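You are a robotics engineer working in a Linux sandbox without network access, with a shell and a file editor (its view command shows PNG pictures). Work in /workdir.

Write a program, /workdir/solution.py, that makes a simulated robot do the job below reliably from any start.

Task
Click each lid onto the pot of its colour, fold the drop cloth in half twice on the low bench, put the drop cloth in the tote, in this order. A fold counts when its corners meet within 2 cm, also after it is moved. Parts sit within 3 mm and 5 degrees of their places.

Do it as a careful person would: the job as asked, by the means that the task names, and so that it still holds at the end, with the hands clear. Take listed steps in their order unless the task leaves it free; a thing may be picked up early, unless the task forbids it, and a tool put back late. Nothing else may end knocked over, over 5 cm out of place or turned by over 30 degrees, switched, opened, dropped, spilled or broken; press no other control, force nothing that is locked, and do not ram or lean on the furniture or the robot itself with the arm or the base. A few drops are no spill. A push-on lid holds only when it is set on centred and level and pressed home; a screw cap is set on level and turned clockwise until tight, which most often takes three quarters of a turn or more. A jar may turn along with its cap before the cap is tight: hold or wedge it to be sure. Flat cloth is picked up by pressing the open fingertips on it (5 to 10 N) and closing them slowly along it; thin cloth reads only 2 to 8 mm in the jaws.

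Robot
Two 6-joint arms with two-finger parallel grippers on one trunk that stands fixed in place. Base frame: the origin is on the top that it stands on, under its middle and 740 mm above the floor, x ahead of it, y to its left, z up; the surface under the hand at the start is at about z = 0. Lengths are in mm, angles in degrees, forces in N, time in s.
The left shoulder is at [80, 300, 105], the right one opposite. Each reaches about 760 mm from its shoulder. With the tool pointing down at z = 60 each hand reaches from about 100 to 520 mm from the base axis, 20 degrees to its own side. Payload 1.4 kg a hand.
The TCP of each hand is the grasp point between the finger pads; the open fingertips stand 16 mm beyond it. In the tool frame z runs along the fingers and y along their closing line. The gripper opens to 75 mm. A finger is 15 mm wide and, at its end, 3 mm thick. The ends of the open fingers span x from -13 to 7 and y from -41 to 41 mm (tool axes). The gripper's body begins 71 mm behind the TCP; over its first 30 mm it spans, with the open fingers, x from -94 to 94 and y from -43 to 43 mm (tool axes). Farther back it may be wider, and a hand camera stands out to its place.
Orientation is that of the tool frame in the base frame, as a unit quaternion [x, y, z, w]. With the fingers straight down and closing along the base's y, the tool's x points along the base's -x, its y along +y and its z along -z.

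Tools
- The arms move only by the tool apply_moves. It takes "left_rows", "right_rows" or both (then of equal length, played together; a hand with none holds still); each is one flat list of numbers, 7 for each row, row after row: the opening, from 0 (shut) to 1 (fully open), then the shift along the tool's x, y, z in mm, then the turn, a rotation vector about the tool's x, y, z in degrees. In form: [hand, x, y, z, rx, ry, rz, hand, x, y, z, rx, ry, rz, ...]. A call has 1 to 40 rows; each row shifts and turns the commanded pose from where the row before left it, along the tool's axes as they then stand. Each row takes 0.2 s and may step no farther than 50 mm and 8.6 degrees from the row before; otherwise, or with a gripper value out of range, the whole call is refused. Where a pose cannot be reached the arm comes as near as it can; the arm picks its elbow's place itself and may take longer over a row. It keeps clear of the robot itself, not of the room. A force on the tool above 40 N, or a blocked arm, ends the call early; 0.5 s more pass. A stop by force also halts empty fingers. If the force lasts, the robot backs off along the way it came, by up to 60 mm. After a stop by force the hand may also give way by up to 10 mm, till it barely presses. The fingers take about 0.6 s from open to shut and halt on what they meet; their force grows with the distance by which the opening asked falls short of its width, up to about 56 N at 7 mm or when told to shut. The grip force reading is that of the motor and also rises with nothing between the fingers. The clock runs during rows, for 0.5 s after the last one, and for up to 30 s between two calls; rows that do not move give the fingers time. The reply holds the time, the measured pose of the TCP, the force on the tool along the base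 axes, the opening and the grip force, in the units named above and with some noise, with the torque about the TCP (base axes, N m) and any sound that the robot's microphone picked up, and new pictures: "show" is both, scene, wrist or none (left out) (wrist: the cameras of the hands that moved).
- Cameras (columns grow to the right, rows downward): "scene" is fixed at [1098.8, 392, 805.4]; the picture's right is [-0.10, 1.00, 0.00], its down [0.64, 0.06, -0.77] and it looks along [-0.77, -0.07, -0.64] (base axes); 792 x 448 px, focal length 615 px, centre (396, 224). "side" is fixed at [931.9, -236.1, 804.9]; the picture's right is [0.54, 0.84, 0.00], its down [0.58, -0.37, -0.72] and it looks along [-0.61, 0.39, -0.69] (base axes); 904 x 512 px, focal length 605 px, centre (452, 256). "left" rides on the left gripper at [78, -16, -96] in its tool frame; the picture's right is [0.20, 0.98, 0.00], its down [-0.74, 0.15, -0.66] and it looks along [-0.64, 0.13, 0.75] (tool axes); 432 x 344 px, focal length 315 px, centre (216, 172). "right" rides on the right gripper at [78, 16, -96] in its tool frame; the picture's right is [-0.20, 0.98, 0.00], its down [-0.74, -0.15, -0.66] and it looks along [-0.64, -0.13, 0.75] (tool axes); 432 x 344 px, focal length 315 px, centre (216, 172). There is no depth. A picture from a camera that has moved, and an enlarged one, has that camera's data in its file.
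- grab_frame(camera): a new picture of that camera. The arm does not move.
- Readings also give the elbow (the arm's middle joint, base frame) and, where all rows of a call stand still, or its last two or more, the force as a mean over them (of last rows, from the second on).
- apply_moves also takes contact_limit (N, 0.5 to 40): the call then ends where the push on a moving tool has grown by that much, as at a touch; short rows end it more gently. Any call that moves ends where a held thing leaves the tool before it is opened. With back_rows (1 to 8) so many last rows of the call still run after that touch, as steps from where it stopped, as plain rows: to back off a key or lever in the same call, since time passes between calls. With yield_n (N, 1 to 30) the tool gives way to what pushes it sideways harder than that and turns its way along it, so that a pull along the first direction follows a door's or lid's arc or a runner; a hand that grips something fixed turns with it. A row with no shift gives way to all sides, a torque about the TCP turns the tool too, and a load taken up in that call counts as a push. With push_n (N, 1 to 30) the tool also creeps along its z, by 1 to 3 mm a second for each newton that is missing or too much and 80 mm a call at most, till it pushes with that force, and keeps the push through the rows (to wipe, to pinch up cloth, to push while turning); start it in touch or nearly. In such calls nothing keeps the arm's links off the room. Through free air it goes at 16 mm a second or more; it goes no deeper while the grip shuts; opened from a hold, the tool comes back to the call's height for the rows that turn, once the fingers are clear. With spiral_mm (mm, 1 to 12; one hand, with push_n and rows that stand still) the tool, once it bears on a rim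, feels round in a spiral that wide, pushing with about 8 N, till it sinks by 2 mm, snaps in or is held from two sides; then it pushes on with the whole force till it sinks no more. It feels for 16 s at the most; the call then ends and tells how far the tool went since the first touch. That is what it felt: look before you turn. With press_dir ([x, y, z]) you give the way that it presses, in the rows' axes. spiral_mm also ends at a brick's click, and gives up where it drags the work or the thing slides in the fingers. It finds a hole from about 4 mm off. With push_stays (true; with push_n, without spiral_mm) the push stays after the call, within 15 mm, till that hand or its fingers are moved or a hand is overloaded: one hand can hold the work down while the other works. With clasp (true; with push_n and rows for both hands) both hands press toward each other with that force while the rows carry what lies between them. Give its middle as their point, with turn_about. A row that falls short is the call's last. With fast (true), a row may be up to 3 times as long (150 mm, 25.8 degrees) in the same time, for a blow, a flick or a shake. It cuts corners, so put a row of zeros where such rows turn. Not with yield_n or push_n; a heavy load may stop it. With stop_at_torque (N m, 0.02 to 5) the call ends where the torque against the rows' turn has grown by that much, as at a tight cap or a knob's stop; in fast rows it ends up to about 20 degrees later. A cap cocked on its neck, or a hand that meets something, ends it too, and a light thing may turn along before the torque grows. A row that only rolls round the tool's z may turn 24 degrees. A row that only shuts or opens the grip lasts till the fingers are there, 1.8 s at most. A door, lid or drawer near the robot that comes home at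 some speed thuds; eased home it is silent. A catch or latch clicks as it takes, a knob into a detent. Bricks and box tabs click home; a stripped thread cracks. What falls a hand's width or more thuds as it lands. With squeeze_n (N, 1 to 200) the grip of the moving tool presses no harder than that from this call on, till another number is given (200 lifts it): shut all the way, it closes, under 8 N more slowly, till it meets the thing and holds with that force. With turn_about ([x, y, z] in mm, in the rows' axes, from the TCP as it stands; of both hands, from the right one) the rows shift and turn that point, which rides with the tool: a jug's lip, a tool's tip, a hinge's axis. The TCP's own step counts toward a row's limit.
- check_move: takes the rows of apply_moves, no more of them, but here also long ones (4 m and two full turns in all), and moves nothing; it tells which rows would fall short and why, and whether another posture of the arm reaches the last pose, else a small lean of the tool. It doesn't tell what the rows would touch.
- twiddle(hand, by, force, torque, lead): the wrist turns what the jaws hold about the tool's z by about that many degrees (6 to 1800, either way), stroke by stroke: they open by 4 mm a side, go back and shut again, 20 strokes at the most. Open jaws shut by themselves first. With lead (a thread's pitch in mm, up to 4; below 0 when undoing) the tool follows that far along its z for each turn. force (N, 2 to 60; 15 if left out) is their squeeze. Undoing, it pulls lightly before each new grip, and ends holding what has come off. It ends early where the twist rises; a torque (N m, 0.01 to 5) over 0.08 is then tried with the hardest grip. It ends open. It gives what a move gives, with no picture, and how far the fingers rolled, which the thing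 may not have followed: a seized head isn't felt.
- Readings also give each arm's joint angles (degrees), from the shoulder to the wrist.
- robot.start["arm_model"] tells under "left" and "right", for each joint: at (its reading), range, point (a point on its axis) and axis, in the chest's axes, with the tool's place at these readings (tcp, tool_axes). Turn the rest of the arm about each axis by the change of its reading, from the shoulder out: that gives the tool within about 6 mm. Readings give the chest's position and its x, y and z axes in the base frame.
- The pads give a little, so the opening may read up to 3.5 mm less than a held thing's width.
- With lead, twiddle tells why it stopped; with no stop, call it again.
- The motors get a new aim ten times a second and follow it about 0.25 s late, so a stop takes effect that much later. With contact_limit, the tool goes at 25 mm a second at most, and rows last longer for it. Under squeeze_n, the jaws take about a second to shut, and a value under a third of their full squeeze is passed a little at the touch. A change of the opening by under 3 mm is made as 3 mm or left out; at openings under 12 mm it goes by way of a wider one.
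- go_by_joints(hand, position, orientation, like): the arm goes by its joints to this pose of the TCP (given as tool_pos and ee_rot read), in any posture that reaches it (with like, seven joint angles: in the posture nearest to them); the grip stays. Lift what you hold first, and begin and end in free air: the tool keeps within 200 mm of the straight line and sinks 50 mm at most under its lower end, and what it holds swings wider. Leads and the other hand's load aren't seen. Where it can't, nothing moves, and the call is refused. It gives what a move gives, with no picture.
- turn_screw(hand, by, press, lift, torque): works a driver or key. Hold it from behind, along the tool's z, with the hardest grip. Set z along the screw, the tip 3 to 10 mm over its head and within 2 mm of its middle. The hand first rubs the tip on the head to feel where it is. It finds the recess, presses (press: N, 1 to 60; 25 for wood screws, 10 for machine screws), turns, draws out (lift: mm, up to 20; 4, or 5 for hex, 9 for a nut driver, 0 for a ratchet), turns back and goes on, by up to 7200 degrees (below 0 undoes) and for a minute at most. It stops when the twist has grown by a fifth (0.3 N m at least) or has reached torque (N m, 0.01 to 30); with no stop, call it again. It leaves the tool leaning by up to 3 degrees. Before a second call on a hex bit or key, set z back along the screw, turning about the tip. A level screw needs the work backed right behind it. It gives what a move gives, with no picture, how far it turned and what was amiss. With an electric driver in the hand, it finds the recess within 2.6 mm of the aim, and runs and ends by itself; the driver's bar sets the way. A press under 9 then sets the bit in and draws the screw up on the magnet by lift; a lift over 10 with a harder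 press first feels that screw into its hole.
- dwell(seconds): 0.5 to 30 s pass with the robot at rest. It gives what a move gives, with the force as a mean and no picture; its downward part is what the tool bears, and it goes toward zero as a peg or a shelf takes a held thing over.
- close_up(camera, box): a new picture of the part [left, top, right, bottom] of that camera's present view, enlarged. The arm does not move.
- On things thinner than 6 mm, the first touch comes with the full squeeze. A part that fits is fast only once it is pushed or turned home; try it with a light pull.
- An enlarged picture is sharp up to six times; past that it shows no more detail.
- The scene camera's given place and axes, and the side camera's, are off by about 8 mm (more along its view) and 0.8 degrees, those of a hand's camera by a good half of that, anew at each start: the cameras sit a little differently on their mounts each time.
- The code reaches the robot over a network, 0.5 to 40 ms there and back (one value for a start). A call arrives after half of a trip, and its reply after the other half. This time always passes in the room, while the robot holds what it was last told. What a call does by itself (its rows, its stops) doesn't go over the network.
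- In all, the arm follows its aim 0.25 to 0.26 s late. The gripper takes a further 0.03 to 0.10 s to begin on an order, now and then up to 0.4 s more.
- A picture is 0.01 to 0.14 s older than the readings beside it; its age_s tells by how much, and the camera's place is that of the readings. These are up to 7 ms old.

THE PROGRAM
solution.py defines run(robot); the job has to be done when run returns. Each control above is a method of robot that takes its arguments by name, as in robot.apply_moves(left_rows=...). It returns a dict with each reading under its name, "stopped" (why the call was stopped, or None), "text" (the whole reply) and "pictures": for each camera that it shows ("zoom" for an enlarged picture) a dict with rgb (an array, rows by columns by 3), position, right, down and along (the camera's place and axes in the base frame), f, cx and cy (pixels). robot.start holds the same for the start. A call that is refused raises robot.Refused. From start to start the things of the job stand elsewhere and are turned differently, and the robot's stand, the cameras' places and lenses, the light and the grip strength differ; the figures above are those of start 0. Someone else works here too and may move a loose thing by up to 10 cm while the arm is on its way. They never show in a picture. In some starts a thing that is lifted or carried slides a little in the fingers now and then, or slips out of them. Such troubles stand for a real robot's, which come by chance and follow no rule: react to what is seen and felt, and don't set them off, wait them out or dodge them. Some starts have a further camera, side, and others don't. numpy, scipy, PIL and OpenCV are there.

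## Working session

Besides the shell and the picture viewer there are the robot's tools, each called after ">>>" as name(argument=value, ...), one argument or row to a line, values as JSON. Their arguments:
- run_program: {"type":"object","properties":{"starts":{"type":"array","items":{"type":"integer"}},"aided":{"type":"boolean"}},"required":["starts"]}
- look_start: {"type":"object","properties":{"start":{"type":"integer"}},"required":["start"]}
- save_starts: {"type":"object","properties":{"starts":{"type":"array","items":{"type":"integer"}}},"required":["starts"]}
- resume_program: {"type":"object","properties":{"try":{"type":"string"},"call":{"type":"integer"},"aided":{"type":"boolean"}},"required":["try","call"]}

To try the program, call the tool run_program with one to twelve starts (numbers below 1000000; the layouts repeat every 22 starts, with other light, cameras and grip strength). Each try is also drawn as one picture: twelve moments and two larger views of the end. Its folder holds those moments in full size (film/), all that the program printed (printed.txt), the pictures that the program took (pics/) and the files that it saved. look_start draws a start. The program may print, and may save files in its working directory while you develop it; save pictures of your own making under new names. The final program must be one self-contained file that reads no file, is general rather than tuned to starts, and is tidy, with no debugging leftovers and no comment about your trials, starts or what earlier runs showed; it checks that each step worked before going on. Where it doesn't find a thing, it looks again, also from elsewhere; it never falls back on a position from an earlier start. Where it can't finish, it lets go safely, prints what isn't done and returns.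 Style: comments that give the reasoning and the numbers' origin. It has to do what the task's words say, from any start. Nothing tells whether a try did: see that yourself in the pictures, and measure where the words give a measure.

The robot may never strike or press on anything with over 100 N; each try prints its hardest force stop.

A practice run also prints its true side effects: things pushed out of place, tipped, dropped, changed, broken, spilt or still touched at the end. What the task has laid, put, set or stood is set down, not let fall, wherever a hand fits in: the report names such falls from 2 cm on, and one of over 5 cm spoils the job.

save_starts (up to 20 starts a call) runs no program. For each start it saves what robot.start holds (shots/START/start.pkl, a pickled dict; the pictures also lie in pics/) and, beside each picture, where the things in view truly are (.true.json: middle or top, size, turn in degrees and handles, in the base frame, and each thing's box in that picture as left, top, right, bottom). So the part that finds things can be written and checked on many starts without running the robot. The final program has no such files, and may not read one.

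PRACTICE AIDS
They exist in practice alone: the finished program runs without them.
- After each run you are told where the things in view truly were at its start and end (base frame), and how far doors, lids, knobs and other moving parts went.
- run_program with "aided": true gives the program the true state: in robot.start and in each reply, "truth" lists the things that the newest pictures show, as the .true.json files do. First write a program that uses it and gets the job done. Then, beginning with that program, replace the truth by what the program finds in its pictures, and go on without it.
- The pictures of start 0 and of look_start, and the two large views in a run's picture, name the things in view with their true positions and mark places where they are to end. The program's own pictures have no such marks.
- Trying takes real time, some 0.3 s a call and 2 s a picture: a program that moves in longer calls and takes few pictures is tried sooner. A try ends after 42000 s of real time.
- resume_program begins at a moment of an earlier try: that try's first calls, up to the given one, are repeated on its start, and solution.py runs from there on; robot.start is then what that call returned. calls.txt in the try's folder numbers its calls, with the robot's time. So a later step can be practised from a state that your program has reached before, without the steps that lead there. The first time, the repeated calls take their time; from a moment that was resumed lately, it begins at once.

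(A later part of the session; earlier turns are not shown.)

View /workdir/view/a.png

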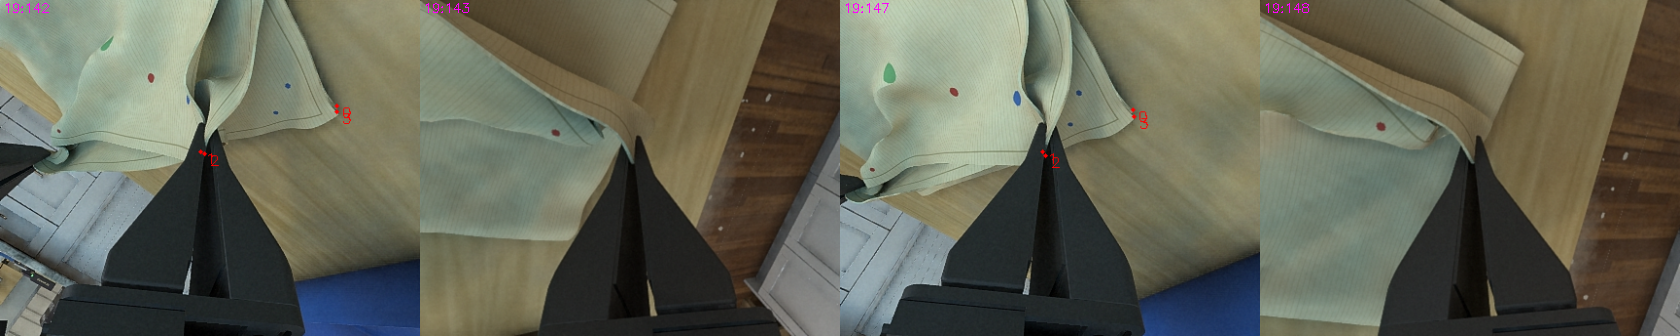

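```bash
cd /workdir; wc -l src/*.py; cat src/i_fold.py | cut -c1-200 | head -420
```

```text
   336 src/a_core.py
   311 src/b_motion.py
   383 src/c_sight.py
   401 src/d_survey.py
   329 src/e_lids.py
   228 src/f_hands.py
   246 src/g_chart.py
   587 src/h_spread.py
   519 src/i_fold.py
   164 src/j_stow.py
    39 src/z_run.py
  3543 total


# ----------------------------------------------------------------------------
# Folding: the cloth hangs by one edge, its lower half is dragged onto the bench,
# and the hands come back over it to the lower edge.
# ----------------------------------------------------------------------------

HALF_LONG = LENGTH / 2 - 4  # the bend takes up a little
# A hanging edge digs in and rolls under, unless it is dragged for about 100 mm while it barely
# bears on the bench. The hands' way for that: ahead of where the edge comes to lie, and up from
# where it just touches.
DRAG_WAY = ((-85, 8), (115, -52))
# Round the second fold the outer layer needs about 16 mm more than the inner one. So the first
# fold sets the inner one off to the near side, and the two pairs of corners share that.
OFFSET = 12.0
# For the second fold the hands lift the far side and so drag the near one toward them, to about
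# this far from where the far side lay. There the far hand reaches it.
DRAGGED = 190.0
# The hands' stops, as ahead, in from the side's ends, up and the share of their turn: from where
# the far side lay, and then from the near one. The arc keeps the cloth taut, or it would crease
# short of its middle. The side itself stays slack, or its hem would stay flopped over.
SIDE_WAY = ((35, 30, 45, 0), (0, 30, 110, 0.1), (-30, 30, 190, 0.25))
ARC_OVER = ((-155, 30, 150, 0.45), (-105, 30, 125, 0.65))
ARC_DOWN = ((-80, 30, 98, 0.85), (-58, 28, 64, 1), (-42, 22, 40, 1))
ARC_END = ((-26, 17, 22, 1), (-26, 3, 14, 1))
# The corners have to meet within 20 mm, of which the stack's height takes some.
GAP_ALLOWED = 17.0
PATIENCE = 1700.0  # s on the robot's clock, after which the cloth gets no new attempt


def outline_fits(charts, frames, pairs):
    """For each frame, how many of these pairs of places show cloth and wood, in this order."""
    # 1 is cloth, -1 wood, 0 unseen.
    evidence = np.clip(sum(2 * chart.cloth - chart.seen for chart in charts), -1, 1)
    return sum(np.maximum(np.minimum(charts[0].at(evidence, frames(*inner)),
                                     -charts[0].at(evidence, frames(*outer))), 0)
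               for inner, outer in pairs)


def fit_edge(charts, frame, width):
    """The frame near this one whose open edge and sides part cloth from wood best, or None."""
    ahead, across, skew = grid(np.arange(-100, 171, 5), np.arange(-70, 71, 5), np.arange(-32, 33, 2) * DEG)
    frames = Frames(frame(ahead, width / 2 + across), frame.yaw + skew, frame.side)
    frames.origin = frames(0, -width / 2)
    if not charts:
        return None
    pairs = [((7, at), (-7, at)) for at in np.linspace(10, width - 10, 20)]
    pairs += [((at, side + way), (at, side - way)) for at in np.linspace(10, 100, 7)
              for side, way in ((0, 7), (width, -7))]
    fits = outline_fits(charts, frames, pairs)
    fits -= np.abs(across) / 60  # with no side in view, the cloth is where it was meant to be
    near = fits > fits.max() - 1
    note('fit', fits.max(), near.sum(), frames.origin[near].mean(0), frames.origin[near].std(0), frames.yaw[near].mean() / DEG)
    if fits.max() < 8:
        return None
    return Frames(frames.origin[near].mean(0), frames.yaw[near].mean(), frame.side)


class Folder(Spreader):
    doubts = 0  # how often a stack's top corner did not show

    # A frame's origin is the far hand's corner of an edge; the rest of the cloth lies ahead.

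    def inward(self, arm, frame):
        """The bisector of the edge's corner on this arm's side."""
        return frame.yaw + (1 if arm is self.far else -1) * frame.side * np.pi / 4

    def corner_of(self, arm, frame, width):
        return Corner(frame(0, width * (arm is self.near)), self.inward(arm, frame))

    def frame_of(self, corners):
        """The frame whose edge runs between these two corners, and that edge's length."""
        far, near, side = corners[self.far].place, corners[self.near].place, self.near.side
        return Frames(at_height(far, 0), heading(near - far) - side * np.pi / 2, side), norm(near - far)

    def side_of(self, frame):
        """The frame of the far side of the cloth that is folded once."""
        return Frames(frame(HALF_LONG), frame.yaw + frame.side * np.pi / 2, frame.side)

    def fence(self, arm, frame, span):
        """The way from this hand to the other one on an edge."""
        return frame(0, span if arm is self.far else -span) - frame(0)

    def strain_at_corner(self, arm, frames, width, pinch, **options):
        corner = self.corner_of(arm, frames, width)
        return self.strain_at_bench(arm, pinch.place(corner), corner.inward + pinch.yaw, spread=15,
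                                    opening=pinch.opening, alone=True, **options)[0]

    def strain_at_edge(self, frames):
        return sum(self.strain_at_corner(arm, frames, WIDTH, nip(1, frames.side), both_ways=True,
                                         fence=self.fence(arm, frames, SHORT)) for arm in self.arms)

    def strain_at_end(self, frames):
        """At the end of the second fold the far arm is stretched and its wrist wound up, and the
        near arm is cramped."""
        side = self.side_of(frames)
        far, near = ((side(DRAGGED - 17, across) - arm.base)[..., :2]
                     for arm, across in ((self.far, 17), (self.near, HALF_LONG - 17)))
        roll = np.abs(wrap(heading(far) - frames.yaw + frames.side * np.pi / 4)) / DEG
        return (shortfall(-norm(far), -600, -750) / 8 + shortfall(norm(near), 260, 195) / 8
                + shortfall(-roll, -100, -150) / 4)

    def strain_of_both_folds(self, frames):
        side = self.side_of(frames)
        return self.strain_at_edge(frames) + self.strain_at_end(frames) + sum(
            self.strain_at_corner(arm, side, HALF_LONG, nip(2, -side.side)) for arm in self.arms)

    def plan_fold(self):
        """The frame in which the cloth's lower edge is to lie."""
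        def lying(f):
            # No finger comes to the fold's near end, so that may lie right at the bench's edge.
            rooms = [np.min([self.room(f(ahead, share * WIDTH), 45 * share) for share in np.linspace(0, 1, 4)], 0)
                     for ahead in (DRAG_WAY[0][0], -10, LENGTH / 4, LENGTH / 2)]
            return self.strain_at_end(f) + shortfall(rooms[0], 30, -5) / 5 + sum(
                shortfall(room, 50, 12) / 5 + shortfall(room, 25, 12) for room in rooms[1:])

        def holding(f):
            # If it must be, a hand begins its drag a little late.
            return sum(self.strain_aloft(arm, f(0.54 * LONG, across, 0.45 * LONG))
                       + np.minimum(*(self.strain_aloft(arm, f(DRAG_WAY[0][0] + late, across, LONG - 20)) + late / 2
                                      for late in (0, 30)))
                       for arm, across in ((self.far, 22), (self.near, WIDTH - 22)))

        def folding(f):
            return sum(self.strain_of_both_folds(Frames(f(ahead), f.yaw, f.side))
                       for ahead in (-10, 15)) / 2 - self.strain_at_end(f)

        return cheapest(self.frames(np.arange(-45, 46, 5), 10), lying, holding, folding)

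    def carry_edge(self, frame, width, span, stops, sags=(0, 0), **options):
        """Takes the held edge through these places (ahead, up); each hand lower by its sag."""
        ways = {arm: [frame(ahead, (width + side * span) / 2, up - sag) for ahead, up in stops]
                for arm, side, sag in zip((self.far, self.near), (-1, 1), sags)}
        self.carry(ways, **options)

    def look_back(self, arm, frame, width):
        """The hand turns about its fingertips till its camera sees the lower edge."""
        yaw, lean, swing = grid(np.arange(60, 151, 10), np.arange(-30, 46, 10), np.arange(-45, 46, 10))
        inward = np.sign(self.inward(arm, frame) - frame.yaw)
        tools = tool_axes(frame.yaw + inward * yaw * DEG, lean * DEG, swing * DEG)
        q, mount = arm.for_tip(arm.tip, tools), self.mounts[arm]
        edge = frame(*grid(np.array([-40, 20, 80]), np.linspace(-30, width + 30, 9)))
        seen = (edge - arm.tip) @ tools @ mount.tool.T + mount.tcp + mount.tool @ TIP
        # The shut fingers hide a wedge below their tips.
        across, down = np.moveaxis(mount.pixel(seen) - mount.pixel(mount.tcp + mount.tool @ TIP), -1, 0)
        share = (mount.shows(seen, 8) & (np.abs(across) > 0.6 * down + 15)).mean(1)
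        cost = (30 * (1 - share) + yaw / 30 + np.hypot(lean, swing) / 20
                + shortfall(arm.room_in_joints(q) / DEG, 12, 5)
                + shortfall(self.gap_between(arm, q), 40, 20) / 4)
        best = cost.argmin()
        note('look back', arm.name, cost[best], share[best], yaw[best], lean[best], swing[best])
        if np.isfinite(cost[best]) and share[best] > 0.15:
            _, axes = pose_line(arm.pose, (arm.pose[0], tools[best]))
            path = arm.for_tip(arm.tip, axes)
            self.follow({arm: path if arm.room_in_joints(path).min() > 0 else joint_line(arm.q, q[best])})
            return self.hand_shot(arm)
        return None

    def lay_lower_half(self, frame, width, span, hang, sags, wishes):
        """Gives the frame in which the lower edge has come to lie, if it shows."""
        (back, high), (ahead, low) = DRAG_WAY
        self.carry_edge(frame, width, span, [(back, hang + 30)], sags, wishes=wishes, speed=180,
                        rest=2, ease=GENTLY)
        see(self, 'hang')
        for stops in ([(back + 3, hang + high), (ahead, hang + low), (0.55 * hang, 0.5 * hang)],
                      [(0.38 * hang, 0.28 * hang)]):
            self.carry_edge(frame, width, span, stops, sags, speed=130)
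            shots = [self.look_back(arm, frame, width) for arm in (self.far, self.near)]
            laid = fit_edge([self.chart(shot, frame(50, width / 2), width / 2 + 130, 2.5)
                             for shot in shots if shot], frame, width)
            if laid:
                break
        see(self, 'half')
        return laid

    def chart_below(self, arm, corner, half, jutting):
        """The view of a corner from a hand that holds cloth inward of it, jutting out of the jaws."""
        chart = self.chart(self.hand_shot(arm), corner.place, half, 0.9)
        chart.hide(arm.tip - jutting * along(corner.inward), along(corner.inward))
        return chart

    def has_both_layers(self, arm, corner):
        """Raises a pinch, inward so that it draws at nothing. If a layer still lies there, the
        other one is laid back on it."""
        inward, tip = along(corner.inward), arm.tip
        self.carry({arm: [tip + 30 * UP + 45 * inward]}, speed=80)
        chart = self.chart_below(arm, corner, 70, 28)
        offsets = chart.places - corner.place
        wedge = offsets @ inward > np.abs(offsets @ np.cross(UP, inward)) - 8
        note('behind', chart.cloth[wedge].sum() * chart.step ** 2, 'of', chart.seen[wedge].sum())
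        if chart.cloth[wedge].sum() * chart.step ** 2 < 100:
            return True
        self.carry({arm: [at_height(tip, 18), at_height(tip, 7)]}, speed=50, rest=1)
        self.let_go([arm], 45)
        return False

    def approach_stack(self, arm, corner, pinch, **options):
        """Brings the open fingers over a corner that lies about there. Gives it as seen, and
        their attitude."""
        for _ in range(4):
            tool, chart = self.approach(arm, corner, pinch, **options)
            seen = chart.stack(corner, 40)
            if seen and norm(seen.place - corner.place) < 25:
                return seen, tool
            if not seen:
                self.set_jaws({arm: JAW})
                shot = self.look_at(arm, corner.place, corner.inward, self.drapes(50))
                seen = shot and self.chart(shot, corner.place, 170).stack(corner, 105)
            corner = seen or corner
        raise Trouble("a corner of the cloth is not in sight")

    def take_stack(self, arm, corner, pinch, loose=False, **options):
        """Pinches all the layers at a corner, which may be loose ones. Gives the corner as seen."""
        for variant in pinch.variants():
            corner, tool = self.approach_stack(arm, corner, variant, **options)
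            if self.close_on(arm, corner, variant, tool) and (not loose or self.has_both_layers(arm, corner)):
                return corner
        raise Trouble("a corner of the cloth is not to be had")

    def find_lower_corners(self, frame, width, span):
        """The hands creep back toward the lower edge till their cameras have its corners from
        close by."""
        found = {}
        for ahead, up in ((75, 50), (50, 35), (35, 25)):
            self.carry_edge(Frames(frame(0, OFFSET), frame.yaw, frame.side), width, span, [(ahead, up)], speed=80)
            shifts = []
            for arm in self.arms:
                expected = self.corner_of(arm, frame, width)
                corner = self.chart_below(arm, expected, 115, 8).stack(expected, 45 if found else 70)
                note('lower', arm.name, expected.place, corner)
                if corner:
                    shifts.append(corner.place - expected.place)
                if corner and corner.hemmed:
                    found[arm] = corner
            if shifts:
                frame = Frames(frame.origin + np.mean(shifts, 0), frame.yaw, frame.side)
            if len(found) == 2 and ahead < 60:
                break
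        return found

    def span_of(self, width):
        """The hands' distance when they hold an edge of this width."""
        return width - sum(arm.hold.inset[0] for arm in self.arms)

    def double_over(self, frame, width, strain, both_ways=False):
        """Brings the held edge over the lower one. Gives that one's corners, if they lie flat
        and where the strain of what follows is low."""
        arms, span, hang = (self.far, self.near), self.span_of(width), LONG - 11
        wishes = {arm: self.plan_touch(arm, frame(25, (width + side * span) / 2),
                                       self.inward(arm, frame) + arm.hold.yaw, alone=True, both_ways=both_ways,
                                       fence=self.fence(arm, frame, span))
                  for arm, side in zip(arms, (-1, 1))}
        aimed, missed, least = frame, [], strain(frame)[0]
        sags = np.zeros(2)  # how much lower each hand must go
        for attempt in range(7):
            if self.near.tip[2] < 300:
                self.carry_edge(aimed, width, span - 15, [(60, 120), (130, 0.75 * hang), (20, hang + 30)],
                                wishes=wishes, speed=180)
            laid = self.lay_lower_half(aimed, width, span, hang, sags, wishes) or frame
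            if max(norm(laid(0, at) - frame(0, at)) for at in (0, width)) < 50 + 10 * attempt:
                # Held cloth hangs straight down, so the hands must stay lower than they are
                # ahead, or the bend rolls too far.
                stops = [(0.5 * hang, 0.45 * hang), (0.3 * hang, 0.26 * hang)]
                self.carry_edge(Frames(laid(0, OFFSET), laid.yaw, laid.side), width, span,
                                stops[int(laid.measure(self.near.tip)[0] < 0.4 * hang):], speed=130)
                lower = self.find_lower_corners(laid, width, span)
                missed += [arm for arm in arms if arm not in lower]
                if max(map(missed.count, arms)) > 1:
                    break
                if len(lower) == 2:
                    laid = self.frame_of(lower)[0]
                    note('strain', strain(laid)[0], 'planned', least)
                    if strain(laid)[0] < least + 10 * (1 + attempt):
                        return lower
            # A side that hangs short touches late, and so lands too far ahead.
            ahead, across = np.transpose([frame.measure(laid(0, at)) - [0, at] for at in (0, width)])
            note('laid', ahead, across, 'sags', sags)
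            # It lands 2 mm farther back for each mm of sag, and a tilt swings it sideways.
            change = np.clip(sags + 0.45 * ahead, -45, 85) - sags
            sags = sags + change
            aimed = Frames(aimed(0, -across.mean() - 1.5 * (change[0] - change[1])), frame.yaw, frame.side)
        # Either that hold is twisted after all, or the corner below it has a lasting crease.
        max(arms, key=missed.count).hold.fit = False
        return None

    def change_ends(self, lower):
        """The hands put their worn holds down and nip the lower corners. Gives their distance."""
        frame, width = self.frame_of(lower)
        self.carry_edge(frame, width, self.span_of(width), [(130, 80), (145, 30)], speed=130)
        self.let_go(self.arms, 45)
        see(self, 'put')
        self.pat(lower)
        taken = {arm: self.take_stack(arm, lower[arm], nip(1, frame.side), spread=15, both_ways=True,
                                      fence=self.fence(arm, frame, width - 20))
                 for arm in (self.far, self.near)}
        for arm in self.arms:
            arm.hold.neat = arm.hold.fit = True
        see(self, 'nipped')
        return self.frame_of(taken)[1]

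    def set_down_on(self, lower, shift):
        """Lets the held corners go onto these, set off by the shift."""
        def tips(up):
            return {arm: c.place + turn(2, c.inward) @ arm.hold.inset + shift + up * UP
                    for arm, c in lower.items()}

        for up in (18, 9):
            self.carry({arm: [tip] for arm, tip in tips(up).items()}, speed=50, rest=1)
        for arm, tip in tips(7).items():
            self.settle(arm, tip, 2, 3)
            note('placed', arm.name, arm.tip - tip, 'yaw off', wrap(yaw_of(arm.pose[1]) - lower[arm].inward - arm.hold.yaw) / DEG, 'inset', arm.hold.inset, 'lower', lower[arm], 'clear', self.clearance
            see(self, 'placed', arm, lower[arm])
        see(self, 'placed')
        self.let_go(list(lower), 45)

    def pat(self, corners):
        """A pinch leaves its corner curled up. The hands stroke it outward and down."""
        def move(speed, *stops):
            self.carry({arm: [c.place + inset * along(c.inward) + up * UP for inset, up in stops]
                        for arm, c in corners.items()}, speed=speed, rest=1)

        self.set_jaws({arm: 14 for arm in corners}, 2)
        move(90, (46, 40), (44, 19))
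        move(40, (20, 10), (14, 3))
        for arm in corners:
            self.bear(arm, -6 * UP)
            note('pat', arm.name, (arm.tip - corners[arm].place) @ turn(2, corners[arm].inward), self.reply[arm.name + '_force'])
            self.bear(arm, 0 * UP, 2)
        move(90, (12, 20), (12, 45))
        self.set_jaws({arm: 45 for arm in corners})

    # -- checking the corners ---------------------------------------------------

    def measure_stack(self, arm, corner, layers):
        """A stack's corner as seen from above, with its top layer's if that shows."""
        self.set_jaws({arm: JAW})
        for distance, reach in ((220, 45), (340, 110), (220, 45)):
            shot = self.look_at(arm, corner.place + 20 * along(corner.inward), corner.inward,
                                self.drapes(35), distance)
            seen = shot and self.chart(shot, corner.place, reach + 80).stack(corner, reach)
            corner = seen or corner
            if seen and distance < 300:
                shot = self.enlarge(shot, box_corners(corner.place + 35 * along(corner.inward), [70, 70, 5]))
                chart = self.chart(shot, corner.place, 110, 0.5, layers * LAYER - 1)
                corner = chart.stack(corner, 15) or corner
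                corner.top = chart.top_corner(corner)
                see(self, 'measured %s' % (None if corner.top is None else corner.top @ turn(2, corner.inward)), arm, corner, False)
                break
        return corner

    def check_stack(self, arm, corner, layers, allowed):
        """A top corner that seems short may only be curled up, so it is stroked flat and
        measured again."""
        before = corner
        corner = self.measure_stack(arm, corner, layers)
        note('before', (before.place - corner.place) @ turn(2, corner.inward))
        if corner.gap > allowed:
            with suppress(Trouble):
                arm.wish = self.approach(arm, corner, scoop(20), **ANY_SCOOP)[0]
                self.pat({arm: corner})
                corner = self.measure_stack(arm, corner, layers)
        # A top corner that does not show is likely turned over, unless the pictures never show it.
        self.doubts += corner.top is None
        if corner.gap > allowed and (corner.top is not None or self.doubts <= 3):
            self.begin_anew("the cloth's corners do not meet")
        return corner

    def begin_anew(self, why):
        """Gives up an attempt that has gone badly, if there is time for some more."""
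        if self.reply["clock"] < 0.7 * PATIENCE:
            raise Trouble(why)

    def fold_once(self):
        """Gives the two pairs of open corners."""
        if self.stowed:
            self.take_out()
        frame = self.plan_fold()
        for _ in range(3):
            self.take_short_edge()
            save(self, 'short')
            lower = self.double_over(frame, WIDTH, self.strain_at_edge, both_ways=True)
            if lower:
                width = self.change_ends(lower)
                save(self, 'nipped', width=width, frame=frame)
                lower = self.double_over(frame, width, self.strain_of_both_folds)
            if lower:
                break
        else:
            raise Trouble("the cloth's lower edge does not lie flat")
        self.set_down_on(lower, frame(0, OFFSET) - frame(0))
        see(self, 'folded')
        self.pat(lower)
        see(self, 'patted')
        self.carry({arm: [at_height(arm.tip, 110)] for arm in self.arms})
        self.among(self.drapes(50), lambda: self.park(lower[self.far].place[None], [self.far]))
        for arm in (self.near, self.far):
            lower[arm] = self.check_stack(self.near, lower[arm], 2, 22)
        save(self, 'once', lower=lower)
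        return lower

    # -- the second fold ------------------------------------------------------

    def upright(self, arm, tip, yaw, last, beside=None, fence=None):
        """The posture for the fingertips at this place and about this yaw that tilts the hand
        least, and keeps off the other arm's posture or behind a fence."""
        off, tilt, way = grid(np.arange(-45, 46, 15), np.arange(0, 61, 6), np.arange(0, 360, 20))
        tools = (from_rotvec(np.cross(along(way * DEG), UP) * tilt[:, None] * DEG)
                 @ tool_axes(yaw + off * DEG))
        # Out of reach, the hand stays short of the place.
        for short in (0, 15, 30, 45, 60):
            q = arm.for_tip(tip - short * unit(at_height(tip - arm.base, 0)), tools)
            cost = (np.abs(off) / 5 + tilt / 8 + shortfall(arm.room_in_joints(q) / DEG, 14, 5) / 2
                    + np.nan_to_num(norm(q - last)) / (30 * DEG))
            if fence is not None:
                cost += shortfall(norm(fence) - self.bulge(arm, tools, fence, 10), 90, 40) / 8
            good = np.isfinite(cost)
            q, cost = q[good], cost[good]
            if good.any():
                cost += shortfall(self.clearance(arm, q, 30, touch=30), 20, 5) / 3
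                if beside is not None:
```

```bash
cd /workdir; cat src/i_fold.py | cut -c1-200 | tail -n +421
```

```text
                    cost += shortfall(self.gap_between(arm, q, beside), 35, 5) / 3
            if np.isfinite(cost).any():
                return q[cost.argmin()]
        raise Trouble(f"the {arm.name} hand finds no room over the cloth")

    def turn_over(self, side, stops, speed=100):
        """Takes the held side through its stops: the far and the near hand's places, and how much
        of the turn is done. A nip stays untwisted if its hand makes a quarter turn on the way."""
        far, near = self.far, self.near
        postures = {arm: [arm.q] for arm in (far, near)}
        for far_tip, near_tip, turned in stops:
            yaws = {arm: self.inward(arm, side) + 2 * turned * (side.yaw - self.inward(arm, side))
                    - side.side * np.pi / 2 for arm in postures}
            postures[far].append(self.upright(far, far_tip, yaws[far], postures[far][-1],
                                              fence=near_tip - far_tip))
            postures[near].append(self.upright(near, near_tip, yaws[near], postures[near][-1],
                                               beside=postures[far][-1]))
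        paths = {arm: through(postures[arm], 10) for arm in postures}
        note('turn', stops[-1], 'gap', self.gap_between(far, paths[far], paths[near]).min(), [np.arccos(-a.forward(paths[a][9::10])[1][:, 2, 2]) / DEG for a in paths])
        if not self.follow(paths, speed, rest=1):
            raise Trouble(f"the cloth was not carried through: {self.stop}")

    def turn_side(self, side, stops):
        """The same for stops that are given from the side's frame."""
        self.turn_over(side, [(side(ahead, inset, up), side(ahead, HALF_LONG - inset, up), turned)
                              for ahead, inset, up, turned in stops])

    def take_side(self, side, top):
        """Nips the far side's two corners: the open ones first, since the other pinch draws at
        the cloth and could part them. Gives the side's frame as seen."""
        far, near, pinch = self.far, self.near, nip(2, -side.side)
        corners = {arm: self.corner_of(arm, side, HALF_LONG) for arm in self.arms}
        between = nip(2, -side.side, 0 if top is None else 0.6 * top)
        corners[near] = self.take_stack(near, corners[near], between, loose=True, spread=15)
        place = pinch.place(corners[far])
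        tool = self.plan_touch(far, place, corners[far].inward + pinch.yaw, spread=15,
                               opening=pinch.opening, alone=True)
        aside = self.upright(near, near.tip, yaw_of(near.pose[1]), near.q,
                             beside=far.for_tip(place + 20 * UP, tool))
        self.follow({near: joint_line(near.q, aside)}, 80)
        corners[far] = self.take_stack(far, corners[far], pinch, spread=15)
        side, width = self.frame_of(corners)
        return Frames(side(0, (width - HALF_LONG) / 2), side.yaw, side.side)

    def find_stacks(self, side):
        """The hands creep down their arc while their cameras find the lower side's corners."""
        edge, found = Frames(side(DRAGGED), side.yaw + np.pi, -side.side), {}
        for stop in ARC_DOWN:
            self.turn_side(Frames(edge.origin, side.yaw, side.side), [stop])
            for arm in self.arms:
                expected = self.corner_of(arm, edge, HALF_LONG)
                seen = self.chart(self.hand_shot(arm), expected.place, 110, 1.0).stack(expected, 45)
                if seen:
                    found[arm] = seen
            if found:
                edge.origin = edge.origin + np.mean([
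                    corner.place - self.corner_of(arm, edge, HALF_LONG).place for arm, corner in found.items()], 0)
            see(self, 'creep')
        return {arm: found.get(arm) or self.corner_of(arm, edge, HALF_LONG) for arm in self.arms}

    def fold_again(self, lower):
        side = self.take_side(self.side_of(self.frame_of(lower)[0]), lower[self.far].top)
        see(self, 'side')
        self.turn_side(side, SIDE_WAY)
        see(self, 'dragged')
        self.turn_side(Frames(side(DRAGGED), side.yaw, side.side), ARC_OVER)
        return self.end_fold(side)

    def end_fold(self, side):
        far, near = self.far, self.near
        lower = self.find_stacks(side)
        # The open corners matter most, so the hands go by them.
        edge, width = self.frame_of(lower)
        edge.origin = edge(0, width - HALF_LONG)
        self.turn_side(edge, ARC_END)
        ahead, inset, up, _ = ARC_END[-1]
        tips = {far: edge(ahead, inset, up - 2), near: edge(ahead, HALF_LONG - inset, up - 2)}
        for arm, tip in tips.items():
            self.settle(arm, tip, 2, 3)
            note('placed', arm.name, arm.tip - tip, 'yaw off', wrap(yaw_of(arm.pose[1]) - lower[arm].inward) / DEG, 'level', np.arcsin(arm.pose[1][2, 1]) / DEG)
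        see(self, 'placed')
        self.lift_off(self.arms)
        see(self, 'folded')
        self.pat({near: lower[near]})
        self.carry({arm: [at_height(arm.tip, 110)] for arm in self.arms})
        self.among(self.drapes(50), lambda: self.park(lower[far].place[None], [far]))
        see(self, 'squared')
        lower[near] = self.check_stack(near, lower[near], 4, GAP_ALLOWED)
        save(self, 'twice', lower=lower)
        return lower

    def lift_off(self, arms):
        """Opens the jaws just enough for the cloth to drop out, and draws the hands straight up."""
        self.set_jaws({arm: 20 for arm in arms}, 2)
        for arm in arms:
            arm.hold = None
            arm.wish = arm.pose[1]
        self.carry({arm: [arm.tip + 45 * UP] for arm in arms}, speed=80)
        self.set_jaws({arm: 45 for arm in arms})
```

```bash
cd /workdir; cat src/h_spread.py | cut -c1-200 | head -330
```

```text
# ----------------------------------------------------------------------------
# Spreading the crumpled cloth: getting the two corners of a short edge in hand
# ----------------------------------------------------------------------------

LENGTH, WIDTH = 500.0, 350.0  # the cloth's sides
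LAYER = 2.7  # what a layer of it adds to a loose stack
LONG, SHORT = LENGTH - 20, WIDTH - 20  # what is left of them between two pinches
DIAGONAL = np.hypot(LONG, SHORT)
# A hanging corner tucks itself under unless it is dragged from its first touch: the hands go
# 1.6 times as far ahead as they sink. These are the ends of their way: ahead of where the corner
# comes to lie, and up from where it just touches the bench.
FLAP_WAY = ((-100, 32), (125, -108))
GENTLY = (3, 6)  # easing out over a whole swing of the cloth leaves it hanging still
ALOFT = 540.0  # held this high, a long edge hangs clear of the pots
# How a hand may face where only the hold matters.
ANY_SCOOP, ANY_NIP = {"spread": 45, "both_ways": True}, {"spread": 25, "both_ways": True}


@dataclass
class Pinch:
    """A way to pinch a corner. The middle of the open fingertips comes down at inset along its
    bisector; let go, the corner comes to lie at held from them. Before the jaws shut, the outer
    fingertip alone may sweep inward."""

    inset: float
    opening: float
    held: float
    layers: int = 1
    yaw: float = 0.0
    tilt: float = 0.0
    shift: object = 0.0
    sweep: float = 0.0

    def place(self, corner):
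        return corner.place + self.inset * along(corner.inward) + self.shift

    def tilted(self, tool, corner):
        return from_rotvec(np.cross(along(corner.inward), UP) * self.tilt) @ tool

    def variants(self):
        """The fingertips' true tilt and place are a little off, so each new try differs."""
        for tilt, deeper in ((0, 0), (3, 0), (-2, 4), (5, -3), (3, 8)):
            yield replace(self, tilt=self.tilt + tilt * DEG, inset=self.inset + deeper,
                          held=self.held + deeper / 2)


def scoop(inset, layers=1, yaw=0.0):
    """The fingertips stand on the bench to both sides of the corner. That gets all that lies
    there, but can crush a single corner for good."""
    return Pinch(inset, 2 * inset + 17, inset, layers, yaw)


def nip(layers, side, shift=0.0):
    """One fingertip stands on the cloth, 32 mm in and higher by its thickness; the other pushes
    the corner up to it. Such a corner drops flat again. On two layers the outer one has to bear
    on the bench to get both, and the inner one to stand still, or it would shift the top layer."""
    tilt, sweep = (2, 0) if layers == 1 else (8, 28)
    return Pinch(11.5, 41, 16 + 3 * layers, layers, side * 90 * DEG, tilt * DEG, shift, sweep)


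class Hold:
    """How a hand has pinched a corner, relative to the corner's bisector. A pinch cannot turn
    over, so only one of the corner's edges can run to the other hand without a twist. The hold
    is fit if that one is known to be the short edge."""

    def __init__(self, arm, corner, pinch, time):
        self.neat, self.fit, self.time = corner.flat, False, time
        self.inset = np.array([pinch.held, (arm.tip - corner.place) @ along(corner.inward + np.pi / 2), 0])
        self.yaw = wrap(yaw_of(arm.pose[1]) - corner.inward)
        self.setbacks = 0


class Frames:
    """Places on the bench with a way ahead; across runs from the far arm's side to the near
    arm's. Indexing picks some of them."""

    def __init__(self, origin, yaw, side):
        self.origin, self.yaw, self.side = origin, yaw, side

    def __getitem__(self, index):
        return Frames(self.origin[index], self.yaw[index], self.side)

    def __call__(self, ahead, across=0.0, up=0.0):
        ahead, across, up = (np.asarray(length)[..., None] for length in (ahead, across, up))
        return (self.origin + ahead * along(self.yaw)
                + across * self.side * along(self.yaw + np.pi / 2) + up * UP)

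    def measure(self, place):
        """How far ahead and across a place lies."""
        return ((place - self.origin) @ turn(2, self.yaw))[:2] * [1, self.side]


def cheapest(frames, rough, finer, finest):
    """The frame with the least sum of three costs. Each thins out the field for the next,
    dearer one; the last takes it a thousand at a time."""
    total = rough(frames)
    frames, total = frames[np.isfinite(total)], total[np.isfinite(total)]
    total = total + finer(frames)
    order, least, best = np.argsort(total), np.inf, None
    for first in range(0, len(order), 1000):
        part = order[first:first + 1000]
        if total[part[0]] + 4 >= least:
            break
        costs = total[part] + finest(frames[part])
        if costs.min() < least:
            least, best = costs.min(), frames[part[costs.argmin()]]
    if not best:
        raise Trouble("the arms find no room for the cloth")
    note('frame', best.origin, best.yaw / DEG, 'cost', least)
    return best


def outermost(places, way):
    """The tip of a patch of cloth in this direction, taken as a corner."""
    tip = places[(places @ way).argmax()]
    near = places[norm(places - tip) < 35]
    return Corner(tip, heading(unit(near.mean(0) - tip) - 0.4 * way))


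class Spreader(Hands):
    # The cloth is worked on between board and tote. The arm next to that place is called the
    # near one; the far one only just gets there.
    @cached_property
    def middle(self):
        return at_height((self.board + self.tote.place) / 2, 0)

    @cached_property
    def near(self):
        return min(self.arms, key=lambda arm: norm(arm.base - self.middle))

    @property
    def far(self):
        return self.other(self.near)

    @property
    def stower(self):
        return min(self.arms, key=lambda arm: norm(arm.base - self.tote.place))

    def look_for_tote(self):
        """Looks where the tote was seen, or else over the whole bench."""
        for anew in (not self.tote, True):
            around = densest(self.fixed_shots(), ("blue",), 90) if anew else self.tote.place
            self.among([Layer(100)], lambda: self.park(square_round(around, 150, 100, 30)))
            if self.find_tote(around):
                return
        raise Trouble("the tote is not in sight")

    def frames(self, yaws, step=20.0):
        x, y, yaw = grid(np.arange(130, 620, step), self.middle[1] + np.arange(-400, 401, step),
                         yaws * DEG)
        return Frames(np.c_[x, y, 0 * x], yaw, self.near.side)

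    def chart(self, shot, centre, half=150, step=1.25, z=1.0):
        keep(self, shot)
        return Chart(shot, at_height(centre, 0), half, self.room, step,
                     z + Tote.FLOOR * self.stowed, self.stowed)

    def drapes(self, height):
        return [Layer(height)] + [Drape(arm.tip) for arm in self.arms if arm.hold]

    # -- taking hold and letting go -------------------------------------------

    def approach(self, arm, corner, pinch, **options):
        """Brings the open fingers over a corner. Gives their attitude and the close view."""
        place = pinch.place(corner)
        tool = self.plan_touch(arm, place, corner.inward + pinch.yaw, opening=pinch.opening, **options)
        self.set_jaws({arm: pinch.opening}, 2)
        hover = place + 42 * tool[:, 2] / tool[2, 2]  # back along the fingers, the corner stays in view
        self.among(self.drapes(35), lambda: self.travel(arm, arm.for_tip(hover, tool)))
        return tool, self.chart(self.hand_shot(arm), corner.place, 80, 0.75, 1 if pinch.layers == 1 else 4)

    def close_on(self, arm, corner, pinch, tool):
        note('pinch', arm.name, corner, 'yaw', yaw_of(tool) / DEG, 'lean', np.arccos(-tool[2, 2]) / DEG)
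        place, tool = pinch.place(corner), pinch.tilted(tool, corner)
        # Empty jaws read 0, a single layer about 1.5 mm.
        force, least = 10 if pinch.sweep else 7, 0.6 * pinch.layers
        if (self.room_for_fingers(place, tool, arm.opening) > 8 and self.press_on(arm, place, tool, force)
                and self.shut_on_cloth(arm, force, pinch.sweep * along(corner.inward)) >= least):
            arm.hold = Hold(arm, corner, pinch, self.reply["clock"])
            see(self, 'shut', arm, corner)
        else:
            self.let_go([arm])
        return arm.hold is not None

    def take_end(self, arm, end):
        """Pinches an end of the cloth, whatever its shape; after a miss, farther in."""
        if end.flat and self.try_corner(arm, end):
            return
        for deeper in (0, 25):
            tool, chart = self.approach(arm, end, scoop(20), **ANY_SCOOP)
            seen = self.find_end(chart, end.place, end.inward, 30)
            if seen and (seen.flat or not end.flat):
                end = seen
            if deeper:
                end = Corner(end.place + deeper * along(end.inward), end.inward)
            if self.close_on(arm, end, scoop(20), tool):
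                return
        raise Trouble("the fingers missed the cloth")

    def try_corner(self, arm, corner):
        """Nips a corner if it looks right from close by too. Gives it, or None."""
        pinch = nip(1, self.near.side * (1 if arm is self.near else -1))
        for _ in range(2):
            try:
                tool, chart = self.approach(arm, corner, pinch, **ANY_NIP)
            except Trouble as trouble:
                note('no approach', corner, trouble)
                return None
            corners = chart.corners(corner.place, 30, corner.inward, 32 * DEG)
            note('close', corners)
            close = next((c for c in corners if c.flat or c.square and corner.flat), None)
            close = close or corner.flat and chart.stack(corner, 25)
            if not close:
                return None
            corner = close
            if self.close_on(arm, corner, pinch, tool):
                arm.hold.neat = True
                return corner
        return None

    def take_corner(self, arm, places, wanted=None):
        """Looks at these places in turn, and pinches the first flat corner that is wanted, or
        else another."""
        def candidates():
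            others = []
            for place in places:
                self.set_jaws({arm: JAW})
                shot = self.look_at(arm, place, heading(place - arm.base), self.drapes(70), 300)
                corners = self.chart(shot, place, 180).corners(place, 160, 0, np.pi) if shot else []
                note('corners', arm.name, place, corners)
                for corner in corners:
                    if corner.likely and (not wanted or wanted(corner)):
                        yield corner
                    elif corner.likely:
                        others.append(corner)
            yield from sorted(others, key=lambda corner: not corner.flat)

        tried = []
        for corner in candidates():
            if all(norm(corner.place - old.place) > 25 or corner.flat > old.flat for old in tried):
                tried.append(corner)
                taken = self.try_corner(arm, corner)
                if taken:
                    return taken
        return None

    def let_go(self, arms, height=110):
        self.set_jaws({arm: 45 for arm in arms})
        for arm in arms:
            arm.hold, arm.dropped = None, arm.tip
        self.carry({arm: [arm.tip + 15 * UP, at_height(arm.tip, max(arm.tip[2] + 20, height))]
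                    for arm in arms}, speed=120)

    def put_down(self, arm):
        """Lowers what this hand holds onto free bench, and lets go."""
        other = self.other(arm)
        if not other.hold:
            self.among(self.drapes(100), lambda: self.park(at_height(arm.tip, 0)[None], [other]))
        places = self.frames(np.zeros(1)).origin
        cost = (norm(places - at_height(arm.tip, 0)) / 40
                + shortfall(self.room(places), 60 + arm.tip[2] / 4, 20) / 8)
        for up in (50, min(arm.tip[2], 450)):
            cost += self.strain_aloft(arm, places + up * UP)
        if other.hold:
            cost += shortfall(norm((places - other.tip)[:, :2]), 280, 0) / 10
        for _ in range(3):
            place = places[cost.argmin()]
            cost += 20 * (norm(places - place) < 80)
            if arm.opening < 0.4 or arm.tip[2] < 70 and self.room(arm.tip) > 0:
                break
            with suppress(Trouble):
                high = max(arm.tip[2], 110)
                self.carry({arm: [at_height(arm.tip, high), at_height(place, high), place + 50 * UP]})
        with suppress(Trouble):
            self.let_go([arm])

    def by_age(self):
        """The arms, first the one with no hold or the older one."""
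        return sorted(self.arms, key=lambda arm: arm.hold.time if arm.hold else -1)

    def regroup(self, last):
        """After a setback the newer hold is kept for the next attempt, but not for many."""
        for arm in self.arms:
            if arm.opening < 0.4:
                arm.hold = None
        for arm in (arm for arm in self.by_age() if arm.hold):
            arm.hold.setbacks += 1
            if last or self.other(arm).hold or arm.hold.setbacks > 1 + arm.hold.neat:
                self.put_down(arm)

    # -- the cloth as it lies ---------------------------------------------------

    def find_cloth(self):
        """The places on the bench that the cloth covers."""
        field = square_round(self.middle, 300, 60, 0)
        self.among([Layer(100)], lambda: self.park(field[self.room(field) > 0]))
        shots = self.fixed_shots(box_corners(self.middle + 30 * UP, [300, 400, 30]))
        places = cloth_places([self.chart(shot, self.middle, 440, 3) for shot in shots])
        centre = places.mean(0) if len(places) > 200 else self.middle
        radial = heading(centre - self.near.base)
        self.set_jaws({self.near: JAW})
        shots += [self.look_at(self.near, centre, radial + off * DEG, [Layer(100)], 460)
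                  for off in (-60, 60)]
        return cloth_places([self.chart(shot, centre, 340, 2.5) for shot in shots if shot])

    def ends_for(self, arm, places):
        """The ends of this patch of cloth that the hand can take, the best first, with their
        costs. A thin end that sticks out is likely a single layer close to a corner."""
        centre, options = places.mean(0), []
        for way in RING[::2]:
            end = outermost(places, way)
            place = end.place + 20 * along(end.inward)
            # Behind the heap an end may be only its top; the end last held has led nowhere.
            cost = ((norm(places - end.place) < 70).sum() / 40 - norm(end.place - centre) / 20
                    + 3 * way @ unit(centre - arm.base) + shortfall(self.room(place), 40, 15)
                    + shortfall(norm(end.place - arm.dropped), 130, 0) / 3
                    + self.strain_at_bench(arm, place, end.inward, opening=60, **ANY_SCOOP)[0][0] / 4)
            options.append((cost, end))
        ends = []
        for cost, end in sorted(options, key=lambda option: option[0]):
            if cost < np.inf and all(norm(end.place - other.place) > 110 for _, other in ends):
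                ends.append((cost, end))
        return ends

    def take_any_end(self):
        """A hand takes a flat corner, or else some end; the near hand if it can."""
        places = self.find_cloth()
        if len(places) < 400:
```

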